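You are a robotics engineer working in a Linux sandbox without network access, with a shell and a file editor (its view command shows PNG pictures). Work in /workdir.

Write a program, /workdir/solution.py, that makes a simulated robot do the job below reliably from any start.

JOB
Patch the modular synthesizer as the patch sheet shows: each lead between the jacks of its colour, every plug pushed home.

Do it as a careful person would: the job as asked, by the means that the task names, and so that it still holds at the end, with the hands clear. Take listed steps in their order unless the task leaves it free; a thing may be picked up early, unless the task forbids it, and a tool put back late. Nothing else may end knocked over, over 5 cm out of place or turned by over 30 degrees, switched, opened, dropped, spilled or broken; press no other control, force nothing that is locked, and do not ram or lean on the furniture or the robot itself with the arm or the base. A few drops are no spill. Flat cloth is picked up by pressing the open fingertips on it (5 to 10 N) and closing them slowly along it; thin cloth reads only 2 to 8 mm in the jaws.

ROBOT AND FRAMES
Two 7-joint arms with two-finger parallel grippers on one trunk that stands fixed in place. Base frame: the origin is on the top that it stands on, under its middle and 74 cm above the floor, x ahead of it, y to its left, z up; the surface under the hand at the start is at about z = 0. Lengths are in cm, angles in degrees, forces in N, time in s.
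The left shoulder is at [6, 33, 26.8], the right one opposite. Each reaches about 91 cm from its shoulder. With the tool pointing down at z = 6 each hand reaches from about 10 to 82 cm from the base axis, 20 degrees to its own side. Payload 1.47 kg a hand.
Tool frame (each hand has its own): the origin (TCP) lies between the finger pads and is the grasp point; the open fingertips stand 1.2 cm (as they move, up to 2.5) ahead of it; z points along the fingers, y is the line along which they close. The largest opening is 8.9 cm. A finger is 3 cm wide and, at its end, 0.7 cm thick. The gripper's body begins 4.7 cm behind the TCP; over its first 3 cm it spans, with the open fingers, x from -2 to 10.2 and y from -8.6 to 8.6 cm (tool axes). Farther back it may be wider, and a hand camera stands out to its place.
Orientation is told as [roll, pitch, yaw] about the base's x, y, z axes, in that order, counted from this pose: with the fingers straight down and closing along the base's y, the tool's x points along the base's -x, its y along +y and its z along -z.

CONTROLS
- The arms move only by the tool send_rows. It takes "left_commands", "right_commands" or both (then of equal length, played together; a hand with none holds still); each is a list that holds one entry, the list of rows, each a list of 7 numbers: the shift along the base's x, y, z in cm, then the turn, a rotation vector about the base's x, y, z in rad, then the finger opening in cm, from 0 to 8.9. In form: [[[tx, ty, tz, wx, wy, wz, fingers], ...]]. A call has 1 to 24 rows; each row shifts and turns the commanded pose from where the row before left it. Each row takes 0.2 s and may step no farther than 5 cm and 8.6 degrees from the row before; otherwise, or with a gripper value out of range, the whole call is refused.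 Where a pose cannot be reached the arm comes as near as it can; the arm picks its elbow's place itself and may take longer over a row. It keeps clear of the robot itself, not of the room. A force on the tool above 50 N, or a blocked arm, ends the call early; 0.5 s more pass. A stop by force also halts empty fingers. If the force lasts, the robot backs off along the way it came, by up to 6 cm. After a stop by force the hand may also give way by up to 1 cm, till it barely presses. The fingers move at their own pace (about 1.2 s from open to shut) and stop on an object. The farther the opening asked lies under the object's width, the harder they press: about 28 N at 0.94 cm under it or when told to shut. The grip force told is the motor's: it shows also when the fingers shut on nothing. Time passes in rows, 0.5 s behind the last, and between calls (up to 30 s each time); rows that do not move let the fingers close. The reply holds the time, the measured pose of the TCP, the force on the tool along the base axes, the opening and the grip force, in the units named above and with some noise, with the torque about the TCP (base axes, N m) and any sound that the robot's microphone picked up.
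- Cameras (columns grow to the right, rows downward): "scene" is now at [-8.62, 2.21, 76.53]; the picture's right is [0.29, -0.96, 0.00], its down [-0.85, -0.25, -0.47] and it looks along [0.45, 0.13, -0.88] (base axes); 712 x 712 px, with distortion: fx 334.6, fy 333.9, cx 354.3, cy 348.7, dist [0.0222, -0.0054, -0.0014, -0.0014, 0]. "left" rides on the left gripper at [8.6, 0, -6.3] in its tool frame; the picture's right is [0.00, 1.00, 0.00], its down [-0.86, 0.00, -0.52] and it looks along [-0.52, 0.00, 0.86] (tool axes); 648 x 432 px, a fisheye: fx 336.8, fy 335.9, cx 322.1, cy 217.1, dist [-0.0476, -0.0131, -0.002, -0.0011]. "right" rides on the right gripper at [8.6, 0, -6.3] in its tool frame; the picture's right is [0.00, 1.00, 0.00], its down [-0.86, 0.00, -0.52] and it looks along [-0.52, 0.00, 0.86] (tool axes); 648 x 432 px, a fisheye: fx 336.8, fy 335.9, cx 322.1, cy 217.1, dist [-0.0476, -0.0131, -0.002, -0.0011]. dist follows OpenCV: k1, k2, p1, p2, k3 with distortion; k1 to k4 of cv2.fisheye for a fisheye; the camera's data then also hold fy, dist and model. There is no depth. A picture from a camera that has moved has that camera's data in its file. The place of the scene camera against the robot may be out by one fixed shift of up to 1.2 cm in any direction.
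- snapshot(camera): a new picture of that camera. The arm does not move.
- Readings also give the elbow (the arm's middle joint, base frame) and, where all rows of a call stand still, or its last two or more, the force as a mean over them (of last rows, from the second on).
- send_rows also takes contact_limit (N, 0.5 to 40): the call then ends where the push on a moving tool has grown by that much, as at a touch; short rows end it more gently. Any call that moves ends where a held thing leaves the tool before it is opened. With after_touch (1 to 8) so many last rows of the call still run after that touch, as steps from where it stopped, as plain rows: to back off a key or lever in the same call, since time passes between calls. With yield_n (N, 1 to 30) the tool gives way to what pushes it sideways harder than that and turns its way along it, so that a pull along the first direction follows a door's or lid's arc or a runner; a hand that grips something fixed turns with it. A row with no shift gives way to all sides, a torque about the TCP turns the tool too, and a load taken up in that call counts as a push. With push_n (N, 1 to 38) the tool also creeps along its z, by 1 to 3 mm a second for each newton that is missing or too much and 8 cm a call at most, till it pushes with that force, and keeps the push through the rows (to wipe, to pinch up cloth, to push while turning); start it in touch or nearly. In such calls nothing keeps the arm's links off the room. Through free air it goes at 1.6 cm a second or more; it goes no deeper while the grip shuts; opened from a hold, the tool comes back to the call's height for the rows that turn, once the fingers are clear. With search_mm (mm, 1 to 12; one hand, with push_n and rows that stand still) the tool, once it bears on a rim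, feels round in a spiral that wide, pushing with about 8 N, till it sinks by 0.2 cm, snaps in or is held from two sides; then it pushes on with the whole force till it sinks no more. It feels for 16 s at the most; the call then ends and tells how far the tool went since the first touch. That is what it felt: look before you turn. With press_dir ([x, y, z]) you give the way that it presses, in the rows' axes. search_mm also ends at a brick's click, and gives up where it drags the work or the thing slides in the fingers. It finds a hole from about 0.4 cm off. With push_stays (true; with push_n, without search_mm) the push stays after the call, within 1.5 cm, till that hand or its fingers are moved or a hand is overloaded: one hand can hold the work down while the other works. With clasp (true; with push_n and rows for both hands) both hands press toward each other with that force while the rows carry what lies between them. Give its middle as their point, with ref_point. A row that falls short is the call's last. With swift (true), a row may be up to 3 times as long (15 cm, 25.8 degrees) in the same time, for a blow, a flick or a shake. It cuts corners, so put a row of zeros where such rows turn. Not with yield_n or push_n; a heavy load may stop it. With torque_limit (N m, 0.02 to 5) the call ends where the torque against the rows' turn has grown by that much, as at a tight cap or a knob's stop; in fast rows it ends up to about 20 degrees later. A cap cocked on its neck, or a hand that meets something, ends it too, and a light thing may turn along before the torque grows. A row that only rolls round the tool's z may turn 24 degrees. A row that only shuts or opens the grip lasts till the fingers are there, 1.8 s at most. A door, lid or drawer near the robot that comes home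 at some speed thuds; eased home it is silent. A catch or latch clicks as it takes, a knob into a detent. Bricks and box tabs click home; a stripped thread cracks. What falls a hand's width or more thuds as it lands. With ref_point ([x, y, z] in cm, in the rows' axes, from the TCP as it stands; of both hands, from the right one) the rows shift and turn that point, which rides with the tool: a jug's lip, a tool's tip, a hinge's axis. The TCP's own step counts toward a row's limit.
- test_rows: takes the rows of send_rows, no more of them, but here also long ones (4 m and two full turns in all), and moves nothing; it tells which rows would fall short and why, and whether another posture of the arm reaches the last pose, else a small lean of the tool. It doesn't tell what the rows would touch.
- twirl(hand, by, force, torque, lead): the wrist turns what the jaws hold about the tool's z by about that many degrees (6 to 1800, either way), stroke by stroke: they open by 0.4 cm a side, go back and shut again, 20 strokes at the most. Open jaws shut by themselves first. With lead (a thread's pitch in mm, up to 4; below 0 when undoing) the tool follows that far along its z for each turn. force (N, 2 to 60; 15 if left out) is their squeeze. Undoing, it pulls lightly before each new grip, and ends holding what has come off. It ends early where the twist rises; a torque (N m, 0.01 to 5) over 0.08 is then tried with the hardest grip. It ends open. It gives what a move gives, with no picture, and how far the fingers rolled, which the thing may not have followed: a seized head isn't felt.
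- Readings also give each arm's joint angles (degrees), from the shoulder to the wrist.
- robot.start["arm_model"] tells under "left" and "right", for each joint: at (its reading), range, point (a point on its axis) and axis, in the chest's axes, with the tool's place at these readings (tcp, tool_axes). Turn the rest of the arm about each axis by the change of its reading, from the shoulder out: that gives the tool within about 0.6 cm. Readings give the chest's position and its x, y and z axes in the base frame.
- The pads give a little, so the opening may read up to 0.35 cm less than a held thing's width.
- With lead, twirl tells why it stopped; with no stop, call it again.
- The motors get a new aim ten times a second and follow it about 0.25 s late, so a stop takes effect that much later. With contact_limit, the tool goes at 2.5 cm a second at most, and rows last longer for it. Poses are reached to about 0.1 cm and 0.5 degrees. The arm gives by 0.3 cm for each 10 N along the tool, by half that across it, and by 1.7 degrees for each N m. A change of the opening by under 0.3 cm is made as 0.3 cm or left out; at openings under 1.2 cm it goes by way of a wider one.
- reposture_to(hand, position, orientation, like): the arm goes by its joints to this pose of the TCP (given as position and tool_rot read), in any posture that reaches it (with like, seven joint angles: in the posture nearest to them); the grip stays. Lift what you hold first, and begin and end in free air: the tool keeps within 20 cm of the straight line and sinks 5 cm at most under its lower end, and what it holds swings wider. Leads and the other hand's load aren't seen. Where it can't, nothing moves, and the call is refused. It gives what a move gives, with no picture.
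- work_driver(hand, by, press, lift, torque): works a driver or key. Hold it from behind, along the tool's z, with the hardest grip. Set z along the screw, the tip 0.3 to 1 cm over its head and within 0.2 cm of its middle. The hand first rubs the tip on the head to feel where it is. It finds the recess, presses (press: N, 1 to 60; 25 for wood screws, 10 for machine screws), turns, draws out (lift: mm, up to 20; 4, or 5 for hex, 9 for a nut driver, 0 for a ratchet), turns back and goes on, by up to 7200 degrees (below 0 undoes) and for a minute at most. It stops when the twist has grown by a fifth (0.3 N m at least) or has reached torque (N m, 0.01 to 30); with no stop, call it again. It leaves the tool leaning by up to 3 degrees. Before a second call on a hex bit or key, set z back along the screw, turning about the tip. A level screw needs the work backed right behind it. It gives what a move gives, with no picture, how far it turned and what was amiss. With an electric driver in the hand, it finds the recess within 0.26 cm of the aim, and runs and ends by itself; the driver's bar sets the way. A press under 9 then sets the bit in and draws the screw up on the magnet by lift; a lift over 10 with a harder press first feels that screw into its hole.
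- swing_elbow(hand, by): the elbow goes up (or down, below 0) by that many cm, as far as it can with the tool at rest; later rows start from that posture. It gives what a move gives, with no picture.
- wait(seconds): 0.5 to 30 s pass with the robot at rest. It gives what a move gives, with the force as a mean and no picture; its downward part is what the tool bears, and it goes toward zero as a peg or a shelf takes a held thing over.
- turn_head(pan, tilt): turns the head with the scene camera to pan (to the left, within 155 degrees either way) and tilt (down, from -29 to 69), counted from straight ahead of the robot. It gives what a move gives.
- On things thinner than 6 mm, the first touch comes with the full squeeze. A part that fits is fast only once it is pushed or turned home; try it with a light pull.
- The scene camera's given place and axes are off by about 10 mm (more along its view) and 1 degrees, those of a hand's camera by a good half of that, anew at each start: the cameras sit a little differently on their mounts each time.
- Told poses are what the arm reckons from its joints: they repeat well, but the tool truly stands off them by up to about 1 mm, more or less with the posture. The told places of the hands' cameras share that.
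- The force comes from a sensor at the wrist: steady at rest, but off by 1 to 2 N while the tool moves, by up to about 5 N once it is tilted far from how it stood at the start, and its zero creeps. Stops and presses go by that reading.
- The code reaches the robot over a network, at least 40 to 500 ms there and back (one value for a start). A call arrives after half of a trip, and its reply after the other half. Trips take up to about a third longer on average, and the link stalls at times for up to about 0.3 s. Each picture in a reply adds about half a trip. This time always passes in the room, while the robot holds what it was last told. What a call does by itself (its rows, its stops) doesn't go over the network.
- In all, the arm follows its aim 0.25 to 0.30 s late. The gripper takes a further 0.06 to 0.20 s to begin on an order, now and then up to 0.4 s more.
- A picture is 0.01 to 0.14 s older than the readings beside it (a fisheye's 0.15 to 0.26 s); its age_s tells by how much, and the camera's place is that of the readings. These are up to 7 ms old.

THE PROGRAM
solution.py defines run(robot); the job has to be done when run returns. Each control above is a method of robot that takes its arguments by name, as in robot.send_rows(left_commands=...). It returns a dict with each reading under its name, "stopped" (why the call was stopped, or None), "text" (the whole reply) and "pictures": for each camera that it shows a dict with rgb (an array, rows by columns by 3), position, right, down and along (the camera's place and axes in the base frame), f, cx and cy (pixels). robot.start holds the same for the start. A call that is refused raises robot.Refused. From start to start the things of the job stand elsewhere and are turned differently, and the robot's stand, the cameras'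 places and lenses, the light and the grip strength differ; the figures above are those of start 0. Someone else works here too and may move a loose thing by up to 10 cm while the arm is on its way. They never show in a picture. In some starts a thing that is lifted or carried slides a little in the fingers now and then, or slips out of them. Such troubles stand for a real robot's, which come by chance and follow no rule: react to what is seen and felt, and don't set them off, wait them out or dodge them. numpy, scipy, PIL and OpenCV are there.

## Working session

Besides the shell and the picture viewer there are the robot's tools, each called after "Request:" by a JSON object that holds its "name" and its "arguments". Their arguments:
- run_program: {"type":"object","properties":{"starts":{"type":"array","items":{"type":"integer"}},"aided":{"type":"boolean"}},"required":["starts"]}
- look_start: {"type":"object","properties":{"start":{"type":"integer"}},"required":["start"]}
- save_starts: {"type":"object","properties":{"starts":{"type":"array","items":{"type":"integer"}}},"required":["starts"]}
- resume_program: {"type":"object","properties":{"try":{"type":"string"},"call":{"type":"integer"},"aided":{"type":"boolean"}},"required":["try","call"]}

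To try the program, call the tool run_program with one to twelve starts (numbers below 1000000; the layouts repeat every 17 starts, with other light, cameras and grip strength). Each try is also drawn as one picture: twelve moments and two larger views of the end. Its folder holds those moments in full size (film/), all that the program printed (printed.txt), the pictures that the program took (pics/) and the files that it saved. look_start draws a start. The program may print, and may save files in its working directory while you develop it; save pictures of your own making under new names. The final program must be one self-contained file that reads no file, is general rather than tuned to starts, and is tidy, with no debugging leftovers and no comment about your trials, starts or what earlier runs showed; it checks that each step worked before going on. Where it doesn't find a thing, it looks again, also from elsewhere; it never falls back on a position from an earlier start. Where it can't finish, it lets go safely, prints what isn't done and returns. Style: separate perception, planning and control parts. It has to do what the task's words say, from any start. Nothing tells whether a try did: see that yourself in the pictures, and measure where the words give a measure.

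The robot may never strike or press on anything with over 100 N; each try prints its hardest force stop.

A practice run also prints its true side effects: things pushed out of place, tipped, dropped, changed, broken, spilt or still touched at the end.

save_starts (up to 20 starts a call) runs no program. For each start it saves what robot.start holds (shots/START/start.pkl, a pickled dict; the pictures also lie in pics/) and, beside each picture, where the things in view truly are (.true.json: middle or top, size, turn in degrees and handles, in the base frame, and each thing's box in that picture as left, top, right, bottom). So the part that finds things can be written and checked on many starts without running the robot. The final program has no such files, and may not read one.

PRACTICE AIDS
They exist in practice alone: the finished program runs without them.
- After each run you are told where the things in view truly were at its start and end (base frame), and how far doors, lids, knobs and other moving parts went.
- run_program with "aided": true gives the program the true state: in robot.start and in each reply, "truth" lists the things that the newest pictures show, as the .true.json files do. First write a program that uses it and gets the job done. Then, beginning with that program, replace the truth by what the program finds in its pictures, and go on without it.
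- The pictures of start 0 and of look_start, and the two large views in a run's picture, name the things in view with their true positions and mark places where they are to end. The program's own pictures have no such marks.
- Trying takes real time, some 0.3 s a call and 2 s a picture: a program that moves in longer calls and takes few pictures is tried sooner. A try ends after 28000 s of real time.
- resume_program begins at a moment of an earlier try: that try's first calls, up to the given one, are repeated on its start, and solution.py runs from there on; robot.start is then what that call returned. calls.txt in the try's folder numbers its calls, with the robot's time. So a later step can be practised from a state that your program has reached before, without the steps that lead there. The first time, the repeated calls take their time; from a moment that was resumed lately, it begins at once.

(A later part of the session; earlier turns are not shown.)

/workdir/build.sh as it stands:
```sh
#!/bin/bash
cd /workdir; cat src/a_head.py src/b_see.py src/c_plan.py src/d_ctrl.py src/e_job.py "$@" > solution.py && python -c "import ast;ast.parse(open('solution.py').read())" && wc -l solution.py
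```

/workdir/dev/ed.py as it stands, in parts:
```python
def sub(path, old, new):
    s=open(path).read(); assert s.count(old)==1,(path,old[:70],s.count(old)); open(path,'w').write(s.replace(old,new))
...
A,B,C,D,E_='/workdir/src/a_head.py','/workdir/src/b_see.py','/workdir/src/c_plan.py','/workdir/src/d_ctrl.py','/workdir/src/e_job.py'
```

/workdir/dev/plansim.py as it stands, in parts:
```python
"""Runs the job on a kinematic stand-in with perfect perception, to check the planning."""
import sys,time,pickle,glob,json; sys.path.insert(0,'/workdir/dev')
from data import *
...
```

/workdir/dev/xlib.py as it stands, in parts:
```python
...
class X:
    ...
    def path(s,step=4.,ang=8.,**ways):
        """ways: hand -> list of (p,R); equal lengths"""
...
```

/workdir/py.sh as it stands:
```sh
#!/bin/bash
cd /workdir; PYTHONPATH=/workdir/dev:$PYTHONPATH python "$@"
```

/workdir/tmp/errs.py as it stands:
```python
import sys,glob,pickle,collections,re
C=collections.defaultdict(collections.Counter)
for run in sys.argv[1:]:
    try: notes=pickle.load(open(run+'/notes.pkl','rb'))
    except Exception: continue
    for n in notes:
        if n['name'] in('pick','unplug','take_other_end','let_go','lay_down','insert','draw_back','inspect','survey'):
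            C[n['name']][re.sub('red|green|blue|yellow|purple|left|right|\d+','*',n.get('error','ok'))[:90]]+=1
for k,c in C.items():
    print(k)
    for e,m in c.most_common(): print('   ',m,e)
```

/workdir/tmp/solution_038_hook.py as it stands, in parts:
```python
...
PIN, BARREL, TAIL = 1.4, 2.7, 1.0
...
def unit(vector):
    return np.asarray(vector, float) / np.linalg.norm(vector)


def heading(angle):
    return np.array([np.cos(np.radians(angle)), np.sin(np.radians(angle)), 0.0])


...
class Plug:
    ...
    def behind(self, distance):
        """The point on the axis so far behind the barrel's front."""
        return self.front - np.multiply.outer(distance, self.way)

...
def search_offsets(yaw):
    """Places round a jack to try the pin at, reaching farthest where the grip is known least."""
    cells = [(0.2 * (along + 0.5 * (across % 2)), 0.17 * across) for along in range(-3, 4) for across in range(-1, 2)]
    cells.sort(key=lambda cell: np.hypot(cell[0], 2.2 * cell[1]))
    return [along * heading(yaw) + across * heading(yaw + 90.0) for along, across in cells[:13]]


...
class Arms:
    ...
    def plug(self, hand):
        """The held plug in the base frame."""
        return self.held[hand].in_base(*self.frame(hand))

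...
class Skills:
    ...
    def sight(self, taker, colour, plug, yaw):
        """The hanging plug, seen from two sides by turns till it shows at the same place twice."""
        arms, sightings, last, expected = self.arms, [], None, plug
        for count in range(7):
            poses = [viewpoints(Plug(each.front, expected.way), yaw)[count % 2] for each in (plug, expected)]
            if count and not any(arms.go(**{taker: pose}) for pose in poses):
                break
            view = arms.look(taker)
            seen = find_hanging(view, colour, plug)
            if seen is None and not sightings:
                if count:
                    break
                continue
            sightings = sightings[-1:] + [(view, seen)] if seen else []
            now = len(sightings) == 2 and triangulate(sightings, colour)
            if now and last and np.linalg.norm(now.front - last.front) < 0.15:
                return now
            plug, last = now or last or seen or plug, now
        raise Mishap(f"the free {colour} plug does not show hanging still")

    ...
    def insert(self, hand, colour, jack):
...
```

```bash
cd /workdir; cat src/b_see.py
```

```text
# =============================================================================
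# Perception
# =============================================================================

class Mount:
    """Where a hand camera sits in the tool frame; the rows of axes are right, down and along."""

    def __init__(self, place, axes):
        self.place, self.axes = place, axes

    @staticmethod
    def told(picture, tool_place, tool):
        place, axes = told_pose(picture)
        return Mount((place - tool_place) @ tool, axes @ tool)

    def moved(self, change):
        return Mount(self.place + change[:3], Rotation.from_rotvec(change[3:]).as_matrix() @ self.axes)


def told_pose(picture):
    axes = np.array([picture["right"], picture["down"], picture["along"]], float)
    return np.array(picture["position"], float), Rotation.from_matrix(axes).as_matrix()


class View:
    """A picture with its camera's pose and lens."""

    def __init__(self, picture, gain, mount=None, tool_frame=None):
        self.rgb = np.asarray(picture["rgb"], np.float32) * np.float32(gain)
        self.focal = np.array([picture["f"], picture.get("fy", picture["f"])])
        self.centre = np.array([picture["cx"], picture["cy"]])
        self.dist = np.r_[picture.get("dist", []), np.zeros(5)][:5]
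        self.fisheye = picture.get("model") == "fisheye"
        self.tool_frame = tool_frame
        self.place, self.axes = told_pose(picture)
        if mount is not None:
            self.remount(mount)

    def remount(self, mount):
        tool_place, tool = self.tool_frame
        self.place, self.axes = tool_place + tool @ mount.place, mount.axes @ tool.T

    def project(self, points):
        local = (np.asarray(points, float) - self.place) @ self.axes.T
        k = self.dist
        radius = np.hypot(local[..., :1], local[..., 1:2]) + 1e-9
        angle = np.arctan2(radius, local[..., 2:])
        if self.fisheye:
            a2 = angle ** 2
            flat = local[..., :2] / radius * angle * (1 + a2 * (k[0] + a2 * (k[1] + a2 * (k[2] + a2 * k[3]))))
        else:
            flat = local[..., :2] / np.maximum(local[..., 2:], 1e-6)
            r2 = (flat ** 2).sum(axis=-1, keepdims=True)
            skew = np.array([k[3], k[2]])
            flat = flat * (1 + r2 * (k[0] + r2 * (k[1] + r2 * k[4])) + 2 * (flat @ skew)[..., None]) + r2 * skew
        return np.where(angle < 1.0, flat * self.focal + self.centre, -1e3)

    def shows(self, points, border=2.0):
        pixels = self.project(points)
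        return np.all((pixels > border) & (pixels < np.array(self.rgb.shape[1::-1]) - 1 - border), axis=-1)

    def sample(self, image, points):
        return read_pixels(image, self.project(points))


def read_pixels(image, pixels):
    pixels = np.float32(pixels)
    return cv2.remap(image, pixels[..., 0], pixels[..., 1], cv2.INTER_LINEAR)


def grid(first, second, cell):
    """Two coordinate planes over the spans (from, to), in steps of cell."""
    return np.meshgrid(*(np.linspace(a, b, round(abs(b - a) / cell) + 1) for a, b in (first, second)), indexing="ij")


def blurred(image, sigma):
    return cv2.GaussianBlur(np.float32(image), (0, 0), sigma)


def disc(diameter):
    size = 2 * int(diameter / 2) + 1
    return cv2.getStructuringElement(cv2.MORPH_ELLIPSE, (size, size))


def likeness(rgb, colour):
    """How much each pixel has of a lead's colour: about 1 on the lead, 0 on grey and other hues."""
    hue, strength = COLOURS[colour]
    red, green, blue = np.moveaxis(rgb, -1, 0)
    a, b = red - (green + blue) / 2, (green - blue) * 0.866
    cos, sin, _ = heading(hue)
    along, across = a * cos + b * sin, np.abs(b * cos - a * sin)
    return np.float32(np.clip((along - 1.2 * across) / (rgb.max(axis=-1) + 8.0) / strength, 0.0, 1.3))


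def best_match(image, pattern):
    scores = cv2.matchTemplate(np.float32(image), np.float32(pattern), cv2.TM_CCOEFF_NORMED)
    _, score, _, (column, row) = cv2.minMaxLoc(np.nan_to_num(scores, posinf=0.0))
    return score, row, column


# ---- The synthesizer --------------------------------------------------------

def panel_pattern(cell):
    """How light the panel is, with its row of light and dark modules: (back, left, lightness)."""
    back, left = grid((9.2, -3.6), (16.4, -16.4), cell)
    column, aside = np.divmod(left + 3 * COLUMN_PITCH, COLUMN_PITCH)
    aside -= COLUMN_PITCH / 2
    label = (np.abs(back - 5.05) < 0.6) & (np.abs(aside) < 2.4)
    knob = np.hypot(back - ROW_PITCH / 2 - KNOB_BEHIND, aside) < 1.0
    return back, left, blurred(np.where(label, 0.8 - 0.6 * (column % 2), column % 2) * ~knob, 0.25 / cell)


def lightness(view):
    return blurred(np.log(view.rgb.mean(axis=2) + 15.0), 1.0)


def find_panel(view, around=(30.0, 23.0), reach=(25.0, 37.0), least=0.65):
    """The panel's rough pose near a place, or None if its pattern matches less well than `least`."""
    cell = 0.4
    back, left, pattern = panel_pattern(cell)
    grey, found = lightness(view), []
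    backs, lefts = grid(*((part.max() + far, part.min() - far) for part, far in zip((back, left), reach)), cell)
    for yaw in np.arange(-30.0, 31.0, 2.0):
        points = Panel([*around, PANEL_HEIGHT], yaw).point(backs, lefts)
        score, row, column = best_match(np.where(view.shows(points), view.sample(grey, points), grey.mean()), pattern)
        found.append((score, yaw, points[row + round(back[0, 0] / cell), column + round(left[0, 0] / cell)]))
    score, yaw, middle = max(found, key=lambda match: match[0])
    return Panel(middle, yaw) if score > least else None


def pattern_match(views):
    """A measure of how well the views show the panel's pattern at a pose."""
    (back, left, pattern), greys = panel_pattern(0.2), [lightness(view) for view in views]

    def match(panel):
        points = panel.point(back, left)
        shown = [view.shows(points) for view in views]
        return np.mean([np.corrcoef(view.sample(grey, points)[part], pattern[part])[0, 1] * np.sqrt(part.mean())
                        if part.mean() > 0.1 else 0.0 for view, grey, part in zip(views, greys, shown)])

    return match


def modules_agree(view, panel):
    """Whether the modules show as this pose tells, rather than a row or a column of jacks off."""
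    match = pattern_match([view])
    scores = [match(Panel(panel.point(rows * ROW_PITCH, columns * COLUMN_PITCH), panel.yaw))
              for rows, columns in itertools.product((0, -1, 1), repeat=2)]
    return scores[0] > max(0.3, *scores[1:])


def refind_panel(views, panel):
    """The panel's pose by its pattern, wherever it has gone since it stood as given; or None."""
    match = pattern_match(views)
    found = filter(None, (find_panel(view, panel.middle[:2], (12.0, 12.0), 0.3) for view in views))
    rough = max([panel] + [Panel(each.point(0.0, columns * COLUMN_PITCH), each.yaw)
                           for each in found for columns in (0, -2, 2)], key=match)

    def posed(values):
        return Panel(np.r_[rough.middle[:2] + values[:2], PANEL_HEIGHT], rough.yaw + 4.0 * values[2])

    best = minimize(lambda values: -match(posed(values)), np.zeros(3), method="Nelder-Mead",
                    options={"initial_simplex": 0.4 * np.eye(4, 3), "xatol": 0.01, "fatol": 0.001})
    return posed(best.x) if -best.fun > 0.38 else None


def find_jacks(view, panel, reach, jacks=JACKS):
    """The pixels of those jacks that show as a dark hole in a light ring near their places."""
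    cell, half = 1 / 30, 14
    ring_y, ring_x = grid((-half, half), (-half, half), 1)
    radius, angle = np.hypot(ring_x, ring_y) * cell, np.arctan2(ring_y, ring_x)
    hole, kernels = radius < 0.14, []
    for sector in np.arange(8) * np.pi / 4:
        arc = (np.cos(angle - sector) > 0.8) & (radius > 0.3) & (radius < 0.45)
        kernels.append(np.float32(arc / arc.sum() - hole / hole.sum()))
    span = (round(reach / cell) + half) * cell
    back, left = grid((span, -span), (span, -span), cell)
    grey, found = np.log(view.rgb.mean(axis=2) + 10.0), {}
    for jack in jacks:
        points = Panel(panel.jack(jack), panel.yaw).point(back, left)
        if not view.shows(points).all():
            continue
        image = view.sample(grey, points)
        scores = np.min([cv2.filter2D(image, -1, kernel) for kernel in kernels], axis=0)[half:-half, half:-half]
        _, score, _, (column, row) = cv2.minMaxLoc(scores)
        if score > 0.4:
            window = np.s_[row:row + 2 * half + 1, column:column + 2 * half + 1]
            near = image[window]
            level = (near[hole].mean() + np.median(near[(radius > 0.3) & (radius < 0.45)])) / 2
            weight = np.maximum(level - near, 0.0) * (radius < 0.27)
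            found[jack] = view.project(np.tensordot(weight, points[window], 2) / weight.sum())
    return found


def fit_panel(views, panel, mount, jacks, least):
    """Fits the panel's pose to the jacks in the views, and with it the camera's mount if one is given.

    Gives (panel, mount), or None if fewer than `least` jacks a view agree. Few jacks are only sought nearby."""
    def posed(values):
        moved = mount.moved(values[4:]) if mount else None
        for view in views if mount else ():
            view.remount(moved)
        return Panel(panel.middle + values[:3], panel.yaw + values[3]), moved

    def misses(values):
        fitted = posed(values)[0]
        return np.array([view.project(fitted.jack(jack)) - pixel for view, jack, pixel in seen])

    doubt = np.array([3.0, 3.0, 0.5, 5.0] + [1.0] * 3 + [0.02] * 3 if mount else [3.0, 3.0, 0.5, 5.0])
    values = np.zeros(len(doubt))
    for reach in (1.7, 0.7, 0.3) if least >= 3 else (0.5, 0.3):
        fitted = posed(values)[0]
        seen = [(view, *item) for view in views for item in find_jacks(view, fitted, reach, jacks).items()]
        if len(seen) < least:
            return None
        values = least_squares(lambda v: np.r_[misses(v).ravel(), 0.3 * v / doubt], values, x_scale=doubt,
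                               loss="soft_l1" if reach > 1.0 else "cauchy", f_scale=0.5).x
    agreeing = np.sum(np.linalg.norm(misses(values), axis=1) < 1.2)
    return posed(values) if agreeing >= max(least * len(views), 0.7 * len(seen)) else None


def neutral_gain(views, panel):
    """The gains of red, green and blue that make the panel's light grey modules grey."""
    back, aside = grid((2.5, -3.0), (-2.2, 2.2), 0.5)
    points = np.concatenate([panel.point(back, (2.5 - column) * COLUMN_PITCH + aside) for column in (0, 4)])
    rgb = np.concatenate([view.sample(view.rgb, points)[view.shows(points)] for view in views]) + 1.0
    return 1.0 / np.median(rgb / rgb.mean(axis=1, keepdims=True), axis=0)


# ---- The patch sheet --------------------------------------------------------

def find_sheet(view, panel):
    """The pose of the sheet behind the panel by its diagram of the modules, or None."""
    cell = 0.25

    def marks(image):
        return blurred(image, 0.45 / cell) - blurred(image, 1.5 / cell)

    v, u = grid((SHEET_FRAME[1] + 0.5, SHEET_FRAME[0] - 0.5), (-20.5, 20.5), cell)
    aside = u % SHEET_PITCH - SHEET_PITCH / 2
    drawn = np.any([np.hypot(aside, v - row) < 0.85 for row in (*SHEET_ROWS, SHEET_KNOBS)], axis=0)
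    lines = (np.abs(aside) > SHEET_PITCH / 2 - cell) | np.any([np.abs(v - edge) < cell for edge in SHEET_FRAME], axis=0)
    pattern = marks(-np.maximum(drawn * (np.abs(u) < 3 * SHEET_PITCH), 0.3 * lines))
    dark = np.log(view.rgb.min(axis=2) + 25.0)

    def matched(sheet, sideways, upward):
        vs, us = grid((v[0, 0] + upward, v[-1, 0] - upward), (u[0, 0] - sideways, u[0, -1] + sideways), cell)
        points = sheet.point(us, vs)
        image = np.where(view.shows(points), view.sample(dark, points), np.median(dark))
        score, row, column = best_match(np.clip(marks(image), -0.3, 0.3), pattern)
        return score, Sheet(sheet.point(column * cell - sideways, upward - row * cell), sheet.yaw)

    foot = panel.middle * [1.0, 1.0, 0.0]
    found = [matched(Sheet(foot + [behind, 0.0, 0.0], yaw), 25.0, 2.0)
             for behind in np.arange(12.0, 44.0, 2.0) for yaw in np.arange(-18.0, 19.0, 6.0)]
    score, sheet = max(found, key=lambda match: match[0])
    for step in (1.0, 0.5, 0.25):
        found = [matched(Sheet(sheet.foot + back * step * unit(sheet.point(0.0, 19.0) - view.place),
                               sheet.yaw + 2.5 * step * yaw), 1.0, 1.0) for back in (-1, 0, 1) for yaw in (-1, 0, 1)]
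        score, sheet = max(found, key=lambda match: match[0])
    return sheet if score > 0.55 else None


def read_patch(view, sheet):
    """The two jacks of each colour on the sheet, or None unless all twelve can be read."""
    cell = 0.1
    v, u = grid((1.4, -1.4), (-1.4, 1.4), cell)
    vs, us = grid((SHEET_FRAME[1], SHEET_FRAME[0]), (-19.0, 19.0), 0.5)
    rgb = view.sample(view.rgb, sheet.point(us, vs)).reshape(-1, 3)
    paper = np.median(rgb[rgb.sum(axis=1) >= np.median(rgb.sum(axis=1))], axis=0) + 1.0
    patch = {}
    for jack in JACKS:
        points = sheet.point(u + sheet.disc(jack)[0], v + sheet.disc(jack)[1])
        if not view.shows(points).all():
            return None
        rgb = view.sample(view.rgb, points) * (200.0 / paper)
        scores = {colour: cv2.erode(likeness(blurred(rgb, 1.5), colour), disc(0.9 / cell), borderValue=0).max()
                  for colour in COLOURS}
        colour = max(scores, key=scores.get)
        if scores[colour] > 0.45:
            patch.setdefault(colour, []).append(jack)
        elif np.median(rgb.min(axis=2)[np.hypot(u, v) < 0.6]) < 100.0:
            return None
    return patch if patch and all(len(jacks) == 2 for jacks in patch.values()) else None


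# ---- The leads --------------------------------------------------------------

def colour_map(view, colour, points, cell):
    """The likeness over a plane of points, less what broad things behind the lead have of it."""
    image = blurred(view.sample(likeness(blurred(view.rgb, 0.7), colour), points), 0.08 / cell)
    broad = np.minimum(cv2.morphologyEx(image, cv2.MORPH_OPEN, disc(2.6 / cell)), 0.7)
    return (image - broad) / (1.0 - broad)


def spot_plugs(view, colour, middle, first, second, half, hanging=False):
    """Plugs of a colour in a square of the plane through middle, the clearest first.

    A lying plug points away from its cable, a hanging one against the plane's second direction."""
    cell = 0.1
    a, b = grid((-half, half), (-half, half), cell)
    points = middle + a[..., None] * first + b[..., None] * second
    image = colour_map(view, colour, points, cell)
    thick = cv2.morphologyEx(image, cv2.MORPH_OPEN, disc(0.9 / cell))
    level = np.clip(0.6 * cv2.dilate(thick, np.ones((41, 41))), 0.18, 0.42)
    count, labels = cv2.connectedComponents(np.uint8(thick > level))
    found = []
    for label in range(1, count):
        cells = np.argwhere(labels == label)
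        if not 1.2 < len(cells) * cell ** 2 < 7.5:
            continue
        centre = cells.mean(axis=0)
        spread, axes = np.linalg.eigh(np.cov(cells.T))
        width, length = np.sqrt(12.0 * spread) * cell
        if not (width < 1.9 and 1.9 < length < 5.0 and length > 1.6 * width):
            continue
        beyond = length / 2 + np.array([0.5, 0.8, 1.1, 1.4])
        fan = np.multiply.outer(np.linspace(-0.35, 0.35, 7), axes[:, 0])
        ends = [np.mean(read_pixels(image, (centre + (beyond[:, None, None] * sign * axes[:, 1] + fan) / cell)
                                    [..., ::-1]).max(axis=1)) for sign in (1.0, -1.0)]
        if abs(axes[1, 1]) < 0.35 if hanging else max(ends) < 0.25 or max(ends) - min(ends) < 0.15:
            continue
        way = axes[:, 1] * np.sign(-axes[1, 1] if hanging else ends[1] - ends[0])
        front = centre * cell - half + way * length / 2
        score = thick[labels == label].mean() + abs(ends[0] - ends[1])
        found.append((score, Plug(middle + front @ [first, second], way @ [first, second])))
    return [plug for _, plug in sorted(found, key=lambda item: -item[0])]


def outline(view, plug):
    """Points on the outline of a plug's barrel, and for each the way out of it."""
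    side = unit(np.cross(plug.way, view.place - plug.behind(BARREL / 2)))
    near = np.cross(side, plug.way)
    stations = plug.behind(np.linspace(0.4, BARREL - 0.3, 8))
    front_rim = near * np.tanh(8.0 * unit(plug.front - view.place) @ plug.way)
    rim = [plug.front + (BARREL_R - 0.05) * (np.sin(a) * side + np.cos(a) * front_rim) for a in (-0.7, -0.5, 0.5, 0.7)]
    return (np.r_[stations + BARREL_R * side, stations - BARREL_R * side, rim],
            np.array([side] * 8 + [-side] * 8 + [plug.way] * 4))


def edges_near(image, pixels, normals, reach):
    """How far along each normal a lead ends, or NaN. The image holds the likeness, red, green and blue.

    The edge is sought where the likeness falls off, and placed where the colours change most."""
    steps = np.arange(-reach - 3.0, reach + 3.01, 0.25)
    along = normals[:, ::-1] * [1.0, -1.0]
    profile = np.mean([read_pixels(image, (pixels + k * along)[:, None] + steps[:, None] * normals[:, None])
                       for k in (-1.0, 0.0, 1.0)], axis=0)
    change, steps = profile[:, :-8] - profile[:, 8:], steps[4:-4]
    fall = change[..., 0] * (np.abs(steps) <= reach)
    best = steps[(fall * np.exp(-0.3 * (steps / reach) ** 2)).argmax(axis=1), None]
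    contrast = np.linalg.norm(change[..., 1:], axis=2) * (np.abs(steps - best) < 3.0) * (change[..., 0] > 0.0)
    weight = np.maximum(contrast - 0.6 * contrast.max(axis=1, keepdims=True), 0.0) + 1e-9
    return np.where(fall.max(axis=1) > 0.1, weight @ steps / weight.sum(axis=1), np.nan)


def fit_plug(views, colour, plug, doubt):
    """Fits a plug to its barrel's outline in the views, or gives None if that does not show.

    doubt: how far its place (three values) and its way (three values) may be from the given ones."""
    doubt = np.r_[doubt, 0.15]
    images = [np.dstack([likeness(rgb, colour), rgb]) for rgb in (blurred(view.rgb, 0.7) for view in views)]

    def posed(values):
        return Plug(plug.front + values[:3], plug.way + values[3:6])

    def misses(values):
        return np.concatenate([((view.project(outline(view, posed(values))[0]) - pixels) * normals).sum(axis=1)
                               + values[6] - edges for view, (pixels, normals, edges) in zip(views, seen)])

    values = np.zeros(7)
    for reach in (0.45, 0.3, 0.15):
        seen = []
        for view, image in zip(views, images):
            points, outward = outline(view, posed(values))
            pixels = view.project(points)
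            normals = view.project(points + 0.01 * outward) - pixels
            normals /= np.linalg.norm(normals, axis=1, keepdims=True) + 1e-9
            scale = view.focal[0] / np.linalg.norm(plug.front - view.place)
            seen.append((pixels, normals, edges_near(image, pixels, normals, max(2.0, round(reach * scale)))))
        values = least_squares(lambda v: np.r_[np.nan_to_num(misses(v)), 0.4 * v / doubt], values,
                               x_scale=doubt, loss="soft_l1", f_scale=0.6).x
    good = (np.abs(np.nan_to_num(misses(values), nan=9.0)) < 1.5).reshape(len(views), -1)
    sides_show = np.all(good[:, :8].sum(axis=1) >= 4) and np.all(good[:, 8:16].sum(axis=1) >= 4)
    return posed(values) if sides_show and good[:, 16:].sum() >= 2 else None


def find_lying(view, colour, middle, half, panel):
    """The plugs of a colour that lie near a place, on the table, in a tray or on the panel."""
    found = []
    for on_panel, height in ((False, LYING_HEIGHT), (True, panel.middle[2] + BARREL_R)):
        for rough in spot_plugs(view, colour, np.r_[middle[:2], height], heading(0.0), heading(90.0), half):
            plug = fit_plug([view], colour, rough, [1.0, 1.0, 0.01, 0.2, 0.2, 0.001])
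            if plug and panel.carries(plug.behind(BARREL / 2)) == on_panel:
                found.append(plug)
    return found


def find_hanging(view, colour, expected):
    """The plug of a colour that hangs about as expected, or somewhat farther, nearer or more tilted; or None."""
    sight = expected.behind(BARREL / 2) - view.place
    side = unit(np.cross(sight, expected.way))
    for tilt, share in itertools.product((0.0, 35.0, -35.0), (1.0, 1.25, 0.8)):
        upward = Rotation.from_rotvec(np.radians(tilt) * side).apply(-expected.way)
        for rough in spot_plugs(view, colour, view.place + share * sight, side, upward, 10.0, hanging=True):
            plug = fit_plug([view], colour, rough, [2.0, 2.0, 2.0, 0.15, 0.15, 0.15])
            if plug and np.linalg.norm(plug.front - expected.front) < 12.0:
                return plug
    return None


def triangulate(sightings, colour):
    """A hanging plug from how it shows in two views: where the sight lines cross, then fitted to both."""
    views, plugs = zip(*sightings)
    sights = [unit(plug.front - view.place) for view, plug in sightings]
    across = [np.eye(3) - np.outer(sight, sight) for sight in sights]
    front = np.linalg.lstsq(sum(across), sum(a @ view.place for a, view in zip(across, views)), rcond=None)[0]
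    way = np.cross(*(np.cross(sight, plug.way) for sight, plug in zip(sights, plugs)))
    return fit_plug(views, colour, Plug(front, -way * np.sign(way[2])), [1.0, 1.0, 1.0, 0.1, 0.1, 0.1])


def barrel_ends(view, colour, plug):
    """How far behind their places on the plug's axis the front and the rear of its barrel show, or None."""
    side = unit(np.cross(plug.way, view.place - plug.front))
    near = np.cross(side, plug.way)
    image, cell = likeness(blurred(view.rgb, 0.7), colour), 0.02
    slides = np.arange(-2.2, 2.21, cell)

    def rise(station, asides, facing):
        points = [plug.behind(station + slides) + aside * side + facing * np.sqrt(BARREL_R ** 2 - aside ** 2) * near
                  for aside in asides]
        profile = np.minimum(view.sample(image, np.array(points)), 0.6).mean(axis=0)
        return np.correlate(np.pad(profile, (15, 14), "edge"), np.repeat([-1.0, 1.0], 15) / 15)

    front, rear = rise(0.0, (-0.08, 0.0, 0.08), 1.0), -rise(BARREL, (-0.42, 0.42), -1.0)
    spread = round(0.5 / cell)
    best = np.argmax(front + 0.5 * cv2.dilate(np.float32(rear), np.ones((2 * spread + 1, 1))).ravel())
    if front[best] < 0.25:
        return None
    return slides[best], slides[np.argmax(rear - (np.abs(np.arange(len(rear)) - best) > spread))]


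def stands_in(view, colour, place):
    """How much of a barrel of this colour shows upright over a jack, from 0 to 1."""
    plug = Plug(place, -UP)
    side = unit(np.cross(UP, view.place - place))
    points = np.array([plug.behind(np.linspace(0.3, BARREL, 12)) + aside * side for aside in (-0.3, 0.0, 0.3)])
    return np.mean(view.sample(likeness(blurred(view.rgb, 0.7), colour), points) > 0.4)


def is_empty(views, panel, jack, colour):
    """Whether a jack's hole shows and its plug does not."""
    return (all(stands_in(view, colour, panel.jack(jack)) < 0.5 for view in views)
            and any(find_jacks(view, panel, 0.5, [jack]) for view in views))


def grow_curve(views, misses, start, end):
    """The cost and the points, 1 cm apart, of a curve of a cable's length that keeps to the low values of the misses.

    Many curves are grown step by step, and the cheapest are kept."""
    bends = np.multiply.outer((0.3, 0.6), list(itertools.product((-1, 0, 1), repeat=3)))
    bends = np.unique(bends.reshape(-1, 3), axis=0)
    curves, costs = np.array([[start - UP, start]]), np.zeros((1, 1))
    for remaining in range(CABLE - 1, -1, -1):
        last = curves[:, -1:] - curves[:, -2:-1]
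        steps = (last + bends) / np.linalg.norm(last + bends, axis=2, keepdims=True)
        ends = curves[:, -1:] + steps
        too_far = np.maximum(np.linalg.norm(ends - end, axis=2) - remaining, 0.0)
        costs = costs + ((steps - last) ** 2).sum(axis=2) + 5.0 * too_far
        costs += sum(np.where(view.shows(ends), view.sample(miss, ends), 0.7) for view, miss in zip(views, misses))
        best, ends = np.argsort(costs.ravel())[:6000], ends.reshape(-1, 3)
        distinct = np.unique(np.round(ends[best] / 0.35) @ [1.0, 1e3, 1e6], return_index=True)[1]
        best = best[np.sort(distinct)[:600]]
        curves = np.concatenate([curves[best // len(bends)], ends[best, None]], axis=1)
        costs = costs.ravel()[best, None]
    return costs[0, 0], curves[0, 1:]


def trace_cable(views, colour, tails):
    """Points on the cable from one tail to the other, and whether enough of it shows to be sure of them."""
    images = [np.minimum(likeness(blurred(view.rgb, 0.7), colour) / 0.8, 1.0) for view in views]
    misses = [1.0 - (blurred(image, 1.0) + blurred(cv2.dilate(image, np.ones((3, 3))), 1.5)) / 2 for image in images]
    (cost, curve), (back_cost, back_curve) = (grow_curve(views, misses, *ends) for ends in (tails, tails[::-1]))
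    return curve if cost < back_cost else back_curve[::-1], min(cost, back_cost) < 0.5 * CABLE * len(views)
```

```bash
cd /workdir; cat src/d_ctrl.py; cat dev/hook.py; cat dev/faults.py; cat dev/ed.py; cat tmp/offs2.py
```

```text
# =============================================================================
# Control
# =============================================================================

class Arms:
    """Moves the two arms, keeps their readings and takes pictures."""

    def __init__(self, robot, planner):
        self.robot, self.planner = robot, planner
        self.readings = robot.start
        self.opening = {hand: min(8.9, robot.start[hand + "_gripper_width"]) for hand in HANDS}
        self.held = {hand: None for hand in HANDS}
        self.yaw = {hand: 0.0 for hand in HANDS}
        self.mounts = {hand: Mount.told(robot.start["pictures"][hand], *self.frame(hand)) for hand in HANDS}
        self.gains = {camera: np.ones(3) for camera in (*HANDS, "scene")}
        self.sounds = []

    def reading(self, hand, name):
        return np.array(self.readings[f"{hand}_{name}"], float)

    def frame(self, hand):
        angles = Rotation.from_euler("xyz", self.reading(hand, "tool_rot"), degrees=True)
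        return self.reading(hand, "position"), angles.as_matrix() * [-1.0, 1.0, -1.0]

    def pose(self, hand):
        _, pitch, yaw = self.reading(hand, "tool_rot")
        return np.r_[self.reading(hand, "position"), self.yaw[hand] + wrapped(yaw - self.yaw[hand]), pitch]

    def state(self):
        return {hand: HandState(self.pose(hand), self.reading(hand, "joint angles"), self.opening[hand], self.held[hand])
                for hand in HANDS}

    def plug(self, hand):
        """The held plug in the base frame."""
        return self.held[hand].in_base(*self.frame(hand))

    def heard(self, sound, since):
        return any(sound in line for line in self.sounds[since:])

    def note(self, reply):
        """Keeps a call's readings and tells why it was stopped, if it was."""
        self.readings = reply
        self.sounds += [line for line in reply["text"].splitlines() if line.startswith("heard")]
        for hand in HANDS:
            if self.held[hand] and self.reading(hand, "gripper_width") < 0.2:
                self.held[hand] = None
                raise Mishap(f"the plug slipped out of the {hand} hand")
        return reply["stopped"]

    def wait(self, seconds):
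        self.note(self.robot.wait(seconds=seconds))

    def row(self, hand, shift=(0.0, 0.0, 0.0), spin=(0.0, 0.0, 0.0)):
        return [*shift, *spin, self.opening[hand]]

    def send(self, rows, **options):
        commands = {hand + "_commands": [np.asarray(some, float).tolist()] for hand, some in rows.items()}
        try:
            return self.note(self.robot.send_rows(**commands, **options))
        except self.robot.Refused as refusal:
            raise Mishap(f"a move was refused: {refusal}") from None

    def nudge(self, hand, shift):
        rows = int(np.linalg.norm(shift) / 1.5) + 1
        stopped = self.send({hand: [self.row(hand, shift / rows)] * rows + [self.row(hand)]})
        if stopped:
            raise Mishap(stopped)

    def touch(self, hand, shift, step, force):
        """Moves slowly till the hand meets something; tells if it did."""
        rows = int(np.ceil(np.linalg.norm(shift) / step))
        return self.send({hand: [self.row(hand, shift / rows)] * rows}, contact_limit=force) is not None

    def rock(self, hand, pivot):
        """Pitches the hand to and fro about a point."""
        step = np.radians(ROCK / 2) * self.frame(hand)[1][:, 1]
        rows = [self.row(hand, spin=share * step) for share in (1, 1, -1, -1, -1, -1, 1, 1, 0)]
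        stopped = self.send({hand: rows}, ref_point=(pivot - self.reading(hand, "position")).tolist())
        if stopped:
            raise Mishap(stopped)

    def fingers(self, hand, opening):
        self.opening[hand], self.held[hand] = opening, None
        self.send({hand: [self.row(hand)]})
        return self.reading(hand, "gripper_width")

    def follow(self, ways, speed=4.0, still=1, calm=False, **options):
        """Leads the hands through waypoints and lets them come to rest."""
        starts = {hand: self.pose(hand) for hand in ways}
        poses = {hand: calmed(some) if calm else some for hand, some in sampled(starts, ways, speed).items()}
        rows = {}
        for hand, some in poses.items():
            axes = [self.frame(hand)[1]] + [tool_axes(pose) for pose in some[1:]]
            spins = [spin_between(a, b) for a, b in zip(axes, axes[1:])]
            spins[0] *= min(1.0, 0.149 / (np.linalg.norm(spins[0]) + 1e-9))
            rows[hand] = [self.row(hand, (b - a)[:3], spin) for a, b, spin in zip(some, some[1:], spins)]
            rows[hand] += [self.row(hand)] * still
        for first in range(0, len(next(iter(rows.values()))), 24):
            stopped = self.send({hand: some[first:first + 24] for hand, some in rows.items()}, **options)
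            self.yaw.update({hand: some[:first + 25][-1][3] for hand, some in poses.items()})
            if stopped:
                raise Mishap(stopped)
        for hand, some in poses.items():
            off = self.pose(hand) - some[-1]
            if np.linalg.norm(off[:3]) > 1.5 or np.abs(off[3:]).max() > 5.0:
                raise Mishap(f"the {hand} hand did not get where it should")

    def in_reach(self, hand, poses):
        """Whether the robot itself tells that a hand can go through the poses."""
        poses = [self.pose(hand), *poses]
        halves = [(a, (a + b) / 2, b) for a, b in zip(poses, poses[1:])]
        rows = [self.row(hand, (b - a)[:3], spin_between(tool_axes(a), tool_axes(b)))
                for leg in halves for a, b in zip(leg, leg[1:])]
        try:
            return "short" not in self.robot.test_rows(**{hand + "_commands": [np.array(rows).tolist()]})["text"]
        except self.robot.Refused:
            return False

    def lead(self, hand, poses, speed=4.0, still=1, **options):
        """Leads one hand through poses that are known to be free and near in yaw."""
        yaw = self.pose(hand)[3]
        poses = [np.r_[pose[:3], yaw + wrapped(pose[3] - yaw), pose[4]] for pose in poses]
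        self.follow({hand: poses}, speed, still, **options)

    def go(self, **goals):
        """Takes the hands to poses by a free way; tells if there was one."""
        found = self.planner.route(self.state(), goals)
        if found:
            self.follow(found[0])
        return found is not None

    def swing(self, hand, pose):
        """Takes an empty hand to a pose by its joints, so that the arm ends upright; tells if it could."""
        after = self.planner.swing(self.state(), hand, pose)
        if after is None:
            return False
        try:
            stopped = self.note(self.robot.reposture_to(
                hand=hand, position=pose[:3].tolist(), orientation=[0.0, float(pose[4]), float(wrapped(pose[3]))],
                like=after[hand].joints.tolist()))
        except self.robot.Refused:
            return False
        self.yaw[hand] = pose[3]
        if stopped:
            raise Mishap(stopped)
        return True

    def raise_elbows(self, hands):
        for hand in hands:
            rise = self.planner.elbow_rise(self.state(), hand)
            if rise > 2.0:
                try:
                    self.note(self.robot.swing_elbow(hand=hand, by=float(rise)))
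                except self.robot.Refused:
                    pass

    def bring(self, hand, pose):
        """Takes an empty hand to a pose in free air, upright if it can; tells if it got there."""
        return self.swing(hand, pose) or self.go(**{hand: pose})

    def approach(self, hand, opening, plan):
        high, ways = plan
        if high is not None and not self.swing(hand, high):
            raise Mishap(f"the {hand} arm could not change its posture")
        self.opening[hand] = opening
        self.follow(ways)

    def look(self, camera):
        picture = self.robot.snapshot(camera=camera)["pictures"][camera]
        if camera == "scene":
            return View(picture, self.gains[camera])
        return View(picture, self.gains[camera], self.mounts[camera], self.frame(camera))




# ---- development only: log every call and the program's own estimates
import pickle as _pk, time as _tm, traceback as _tb, functools as _ft
np.set_printoptions(precision=2, suppress=True, linewidth=200)
class _Logged:
    def __init__(s, robot):
        s._r = robot; s.Refused = robot.Refused; s.start = robot.start; s.log = []; s.truth = robot.start.get('truth')
        s._add('start', {}, robot.start); s.t = robot.start.get('t', 0); s.n = 0; s.notes = []
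    def _add(s, name, kw, rep):
        d = dict(rep)
        if 'pictures' in d: d['pictures'] = {c: {k: v for k, v in p.items() if k != 'rgb'} for c, p in d['pictures'].items()}
        s.log.append((name, kw, d))
    def __getattr__(s, name):
        f = getattr(s._r, name)
        def call(**kw):
            s.n += 1
            try: rep = f(**kw)
            except s.Refused as e:
                s.log.append((name, kw, {'refused': str(e)})); raise
            s._add(name, kw, rep); s.t = rep.get('t', s.t)
            if rep.get('truth') is not None: s.truth = rep['truth']
            return rep
        return call
def _plain(x):
    if isinstance(x, Plug): return ('Plug', x.front, x.way)
    if isinstance(x, Panel): return ('Panel', x.middle, x.yaw)
    if isinstance(x, Sheet): return ('Sheet', x.foot, x.yaw)
    if isinstance(x, Mount): return ('Mount', x.place, x.axes)
    if isinstance(x, (list, tuple)): return type(x)(_plain(y) for y in x)
    if isinstance(x, dict): return {k: _plain(v) for k, v in x.items()}
    if x is None or isinstance(x, (str, int, float, np.ndarray, np.generic)): return x
    return type(x).__name__
_A = []
def _traced(name, f):
    @_ft.wraps(f)
    def g(*a, **k):
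        if a and isinstance(a[0], (Scout, Skills)) and not _A: _A.append(a[0].arms)
        note = dict(name=name, args=_plain(a), n0=_R.n, t0=_R.t); _R.notes.append(note)
        try: out = f(*a, **k); note['out'] = _plain(out); return out
        except Exception as e: note['error'] = repr(e); raise
        finally:
            note.update(n1=_R.n, t1=_R.t)
            if _A: note.update(held=_plain(_A[0].held), mounts=_plain(_A[0].mounts), gains=dict(_A[0].gains))
    return g
for _c in (Scout, Skills):
    for _n, _f in list(vars(_c).items()):
        if callable(_f) and not _n.startswith('_') and not isinstance(_f, staticmethod): setattr(_c, _n, _traced(_n, _f))
for _n in ('find_lying', 'find_hanging', 'triangulate', 'barrel_ends', 'modules_agree', 'stands_in', 'fit_panel', 'find_sheet', 'find_panel'):
    if _n in globals(): globals()[_n] = _traced(_n, globals()[_n])
_run = run
def run(robot):
    global _R
    _R = _Logged(robot)
    try: _run(_R)
    finally:
        _pk.dump(_R.log, open('log.pkl', 'wb')); _pk.dump(_R.notes, open('notes.pkl', 'wb')); print('cpu', round(_tm.process_time(), 1), 't', _R.t)


# ---- development only: my own deliberate faults, to exercise the recovery steps
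_KINDS = ['lift', 'second', 'badgrip', 'hung', 'carry_a', 'slide', 'carry_b', 'panel']
_F = dict(plan={}, armed=None)
def _drop(arms, hand):
    print('  [injected drop]', hand, arms.pose(hand), 'call', _R.n)
    arms.robot.send_rows(**{hand + '_commands': [[[0, 0, 0, 0, 0, 0, 3.0]]]})
    rep = arms.robot.send_rows(**{hand + '_commands': [[[0, 0, 0, 0, 0, 0, 0.0]]]})
    print('  [width after]', rep[hand + '_gripper_width'])
    return arms.note(rep)
_send = Arms.send
def _faulty_send(self, rows, **options):
    a = _F['armed']
    n = len(next(iter(rows.values())))
    if a and n >= 5 and self.held[a[0]]:
        _F['armed'] = None
        k = max(1, int(a[1] * n))
        for h in rows: self.yaw[h] = self.pose(h)[3]
        _send(self, {h: r[:k] for h, r in rows.items()}, **options)
        for h in rows: self.yaw[h] += np.degrees(sum(r[5] for r in rows[h][:k]))
        _drop(self, a[0])
        return 'injected'
    return _send(self, rows, **options)
Arms.send = _faulty_send
def _due(colour, *kinds):
    k = _F['plan'].get(colour)
    if k in kinds:
        print('  [inject]', colour, k, 'call', _R.n); del _F['plan'][colour]; return k
_toe, _sight, _insert = Skills.take_other_end, Skills.sight, Skills.insert
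def _f_toe(self, holder, colour, failures):
    if _due(colour, 'lift'): _F['armed'] = (holder, _rng.uniform(0.35, 0.9))
    _toe(self, holder, colour, failures)
    if _due(colour, 'badgrip'): self.tries[HANDS[_rng.integers(2)]] = 3
def _f_sight(self, taker, colour, plug, yaw):
    if _due(colour, 'hung'): _drop(self.arms, OTHER[taker])
    return _sight(self, taker, colour, plug, yaw)
def _f_insert(self, hand, colour, jack):
    both = all(self.arms.held.values())
    if both and _due(colour, 'carry_a'): _F['armed'] = (hand, _rng.uniform(0.4, 0.95))
    if both and _due(colour, 'carry_b'): _F['armed'] = (OTHER[hand], _rng.uniform(0.4, 0.95))
    if not both and _due(colour, 'second'): _F['armed'] = (hand, _rng.uniform(0.3, 0.9))
    if both and _due(colour, 'slide'):
        g = self.arms.held[hand]; mid = g.behind(1.8); way = slanted(g.slant + _rng.choice([-6.0, 6.0]))
        self.arms.held[hand] = Plug(mid + (1.8 + _rng.choice([-0.3, 0.3])) * way, way)
    if both and _due(colour, 'panel'):
        p = self.scout.panel; self.scout.place_synth(Panel(p.middle + 3.0 * heading(_rng.uniform(0, 360)), p.yaw + _rng.choice([-5.0, 5.0])))
    return _insert(self, hand, colour, jack)
Skills.take_other_end, Skills.sight, Skills.insert = _f_toe, _f_sight, _f_insert
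_run2 = run
def run(robot):
    global _rng
    _rng = np.random.default_rng(int(robot.start['pictures']['scene']['rgb'].sum()) % 100000)
    for c, k in zip(_rng.permutation(list(COLOURS))[:3], _rng.permutation(_KINDS)): _F['plan'][str(c)] = str(k)
    print('faults', _F['plan'])
    _run2(robot)
def sub(path, old, new):
    s=open(path).read(); assert s.count(old)==1,(path,old[:70],s.count(old)); open(path,'w').write(s.replace(old,new))
def between(path, start, end, new):
    s=open(path).read(); assert s.count(start)==1,(path,start,s.count(start)); i=s.index(start); j=s.index(end,i+1) if end else len(s); open(path,'w').write(s[:i]+new+s[j:])
A,B,C,D,E_='/workdir/src/a_head.py','/workdir/src/b_see.py','/workdir/src/c_plan.py','/workdir/src/d_ctrl.py','/workdir/src/e_job.py'
import sys,glob,pickle,numpy as np
from data import frame
np.set_printoptions(precision=3,suppress=True,linewidth=250)
R=[]
for run in sys.argv[1:]:
    log=pickle.load(open(run+'/log.pkl','rb')); notes=pickle.load(open(run+'/notes.pkl','rb'))
    for n in notes:
        if n['name']=='enter' and 'error' not in n:
            ph=[m for m in notes if m['name']=='push_home' and m['n0']==n['n1']]
            h,place=n['args'][1:3]; d=log[n['n1']][2]; g=n['held'][h]; p,A=frame(d,h); tip=p+A@(g[1]+1.4*g[2]); yaw=np.radians(d[h+'_tool_rot'][2]); off=tip-place
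            picked=[m for m in notes if m['name']=='close_on' and m['n1']<=n['n0'] and m['args'][1]==h][-1]; way=picked['args'][3][2]
            if abs(way[2])<0.97 or way[2]==-1: continue
            y=np.radians(log[picked['n0']][2][h+'_tool_rot'][2]); lean=np.degrees(np.arctan2(-way@[np.cos(y),np.sin(y),0],-way[2]))
            R.append((lean,off[0]*np.cos(yaw)+off[1]*np.sin(yaw),h=='left'))
R=np.array(R); 
for hh in(0,1):
    r=R[R[:,2]==hh]; c=np.polyfit(r[:,0],r[:,1],1); print(hh,len(r),'lean',r[:,0].mean().round(1),r[:,0].std().round(1),'fit',c,'sd',r[:,1].std().round(3),(r[:,1]-np.polyval(c,r[:,0])).std().round(3))
print(R[np.argsort(R[:,0])].T.round(2))
```

```bash
cd /workdir; ./py.sh tmp/offs2.py runs/038_start*; ./py.sh tmp/offs.py runs/038_start* | tail -30; python tmp/errs.py runs/038*; ls runs/038_start87; nproc
```

```text
0 24 lean 0.9 2.1 fit [-0.046  0.007] sd 0.129 0.085
1 36 lean -0.2 1.6 fit [-0.034  0.005] sd 0.094 0.077
[[-3.53 -3.46 -2.91 -2.77 -2.74 -2.68 -2.66 -2.34 -2.29 -1.76 -1.33 -1.26 -0.96 -0.95 -0.94 -0.93 -0.67 -0.64 -0.52 -0.28 -0.08  0.03  0.15  0.21  0.23  0.25  0.26  0.28  0.34  0.4   0.42  0.43  0.46  0.5   0.57  0.58  0.74  0.78  0.8   0.95  0.98
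   1.02  1.05  1.16  1.33  1.36  1.48  1.59  1.59  1.73  1.84  2.01  2.11  2.4   2.88  2.95  3.01  3.57  5.09  5.38]
 [ 0.09  0.12  0.05  0.22  0.04  0.05  0.07 -0.02 -0.01  0.12 -0.03  0.05  0.03  0.03  0.37  0.06  0.04 -0.01  0.06 -0.04 -0.06 -0.01  0.04 -0.    0.03  0.04 -0.02  0.06  0.04 -0.1   0.02 -0.03  0.11 -0.05  0.04  0.02  0.01 -0.04 -0.03 -0.03  0.
  -0.02 -0.03 -0.27 -0.05 -0.05  0.    0.01 -0.05 -0.01 -0.03 -0.05 -0.01 -0.09 -0.1  -0.04 -0.23 -0.1  -0.48 -0.25]
 [ 0.    0.    1.    1.    1.    1.    0.    1.    1.    1.    1.    1.    0.    1.    1.    1.    1.    1.    0.    1.    1.    1.    1.    1.    0.    1.    1.    1.    1.    1.    1.    1.    0.    1.    1.    1.    0.    0.    1.    0.    0.
   0.    0.    0.    1.    1.    0.    0.    0.    1.    0.    0.    0.    0.    1.    0.    1.    1.    0.    0.  ]]
runs/038_start106 289 left [ 0.    0.22 -0.02  3.   33.03  1.  ]
runs/038_start108 48 right [ 1.    0.2  -0.04  3.   29.8   0.  ]
runs/038_start108 182 left [ 1.    0.14 -0.    3.   30.    1.  ]
runs/038_start115 154 right [ 0.   -0.27 -0.05  2.   34.26  0.  ]
runs/038_start115 286 left [ 0.    0.37  0.01  9.   33.05  1.  ]
runs/038_start86 65 left [ 0.   -0.23  0.04  2.   35.9   1.  ]
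runs/038_start90 104 right [ 1.    0.23 -0.06  3.   30.    0.  ]
runs/038_start90 166 right [ 0.   -0.25 -0.02  2.   38.39  0.  ]
runs/038_start98 252 right [ 0.   -0.48 -0.01  8.   37.99  0.  ]
runs/038_start98 350 left [ 1.    0.21  0.01  3.   30.2   1.  ]
hanging 60 along -0.01 0.11 across -0.01 0.03 pecks [ 0 54  3  1  0  0  0  0  1  1]
lying 60 along 0.02 0.06 across -0.02 0.03 pecks [ 0 56  0  4]
30 33.5 36 0.04 0.08
33.5 35 15 -0.03 0.07
35 37 7 -0.09 0.07
37 42 2 -0.36 0.11
survey
    12 ok
pick
    60 ok
take_other_end
    60 ok
insert
    120 ok
    2 Mishap('the pin did not find its jack')
inspect
    33 ok
draw_back
    15 ok
    6 Mishap("stopped in row * (* hand): the force on the tool changed by as much as was asked; 
calls.txt
film
film.png
log.pkl
notes.pkl
pics
printed.txt
solution.py
2/workdir/tmp/errs.py:8: SyntaxWarning: invalid escape sequence '\d'
  C[n['name']][re.sub('red|green|blue|yellow|purple|left|right|\d+','*',n.get('error','ok'))[:90]]+=1
```

```bash
cd /workdir; cat > tmp/edit_plumb.py <<'EOF'
import sys; sys.path.insert(0,'/workdir/dev')
from ed import *
sub(C,'''    cells = [(0.2 * (along + 0.5 * (across % 2)), 0.17 * across) for along in range(-3, 4) for across in range(-1, 2)]
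    cells.sort(key=lambda cell: np.hypot(cell[0], 2.2 * cell[1]))
    return [along * heading(yaw) + across * heading(yaw + 90.0) for along, across in cells[:13]]
''','''    cells = [(0.17 * (along + 0.5 * (across % 2)), 0.15 * across) for along in range(-4, 5) for across in range(-1, 2)]
    cells.sort(key=lambda cell: np.hypot(cell[0], 3.6 * cell[1]))
    return [along * heading(yaw) + across * heading(yaw + 90.0) for along, across in cells[:17]]
''')
sub(B,'''def barrel_ends(view, colour, plug):''','''def plumbed(plug):
    """A hanging plug as it most likely is: a slight tilt is in large part an error of sight."""
    share = np.interp(np.degrees(np.arccos(-plug.way[2])), (7.0, 14.0), (0.3, 1.0))
    way = unit(plug.way * [share, share, 1.0])
    return Plug(plug.behind(BARREL / 2) + BARREL / 2 * way, way)


def barrel_ends(view, colour, plug):''')
sub(E_,'''                return now
''','''                return plumbed(now)
''')
EOF
python tmp/edit_plumb.py; ./build.sh dev/hook.py; cat runs/038_start87/printed.txt; cat dev/allplans.sh
```

```text
2023 solution.py
cpu 80.9 t 607.7
cd /workdir; timeout 550 python dev/plansim.py 0 1 2 3 4 5 6 7 8 > tmp/p1.txt 2>&1 & sleep 3; timeout 550 python dev/plansim.py 9 10 11 12 13 14 15 16 > tmp/p2.txt 2>&1; wait; cat tmp/p1.txt tmp/p2.txt
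```

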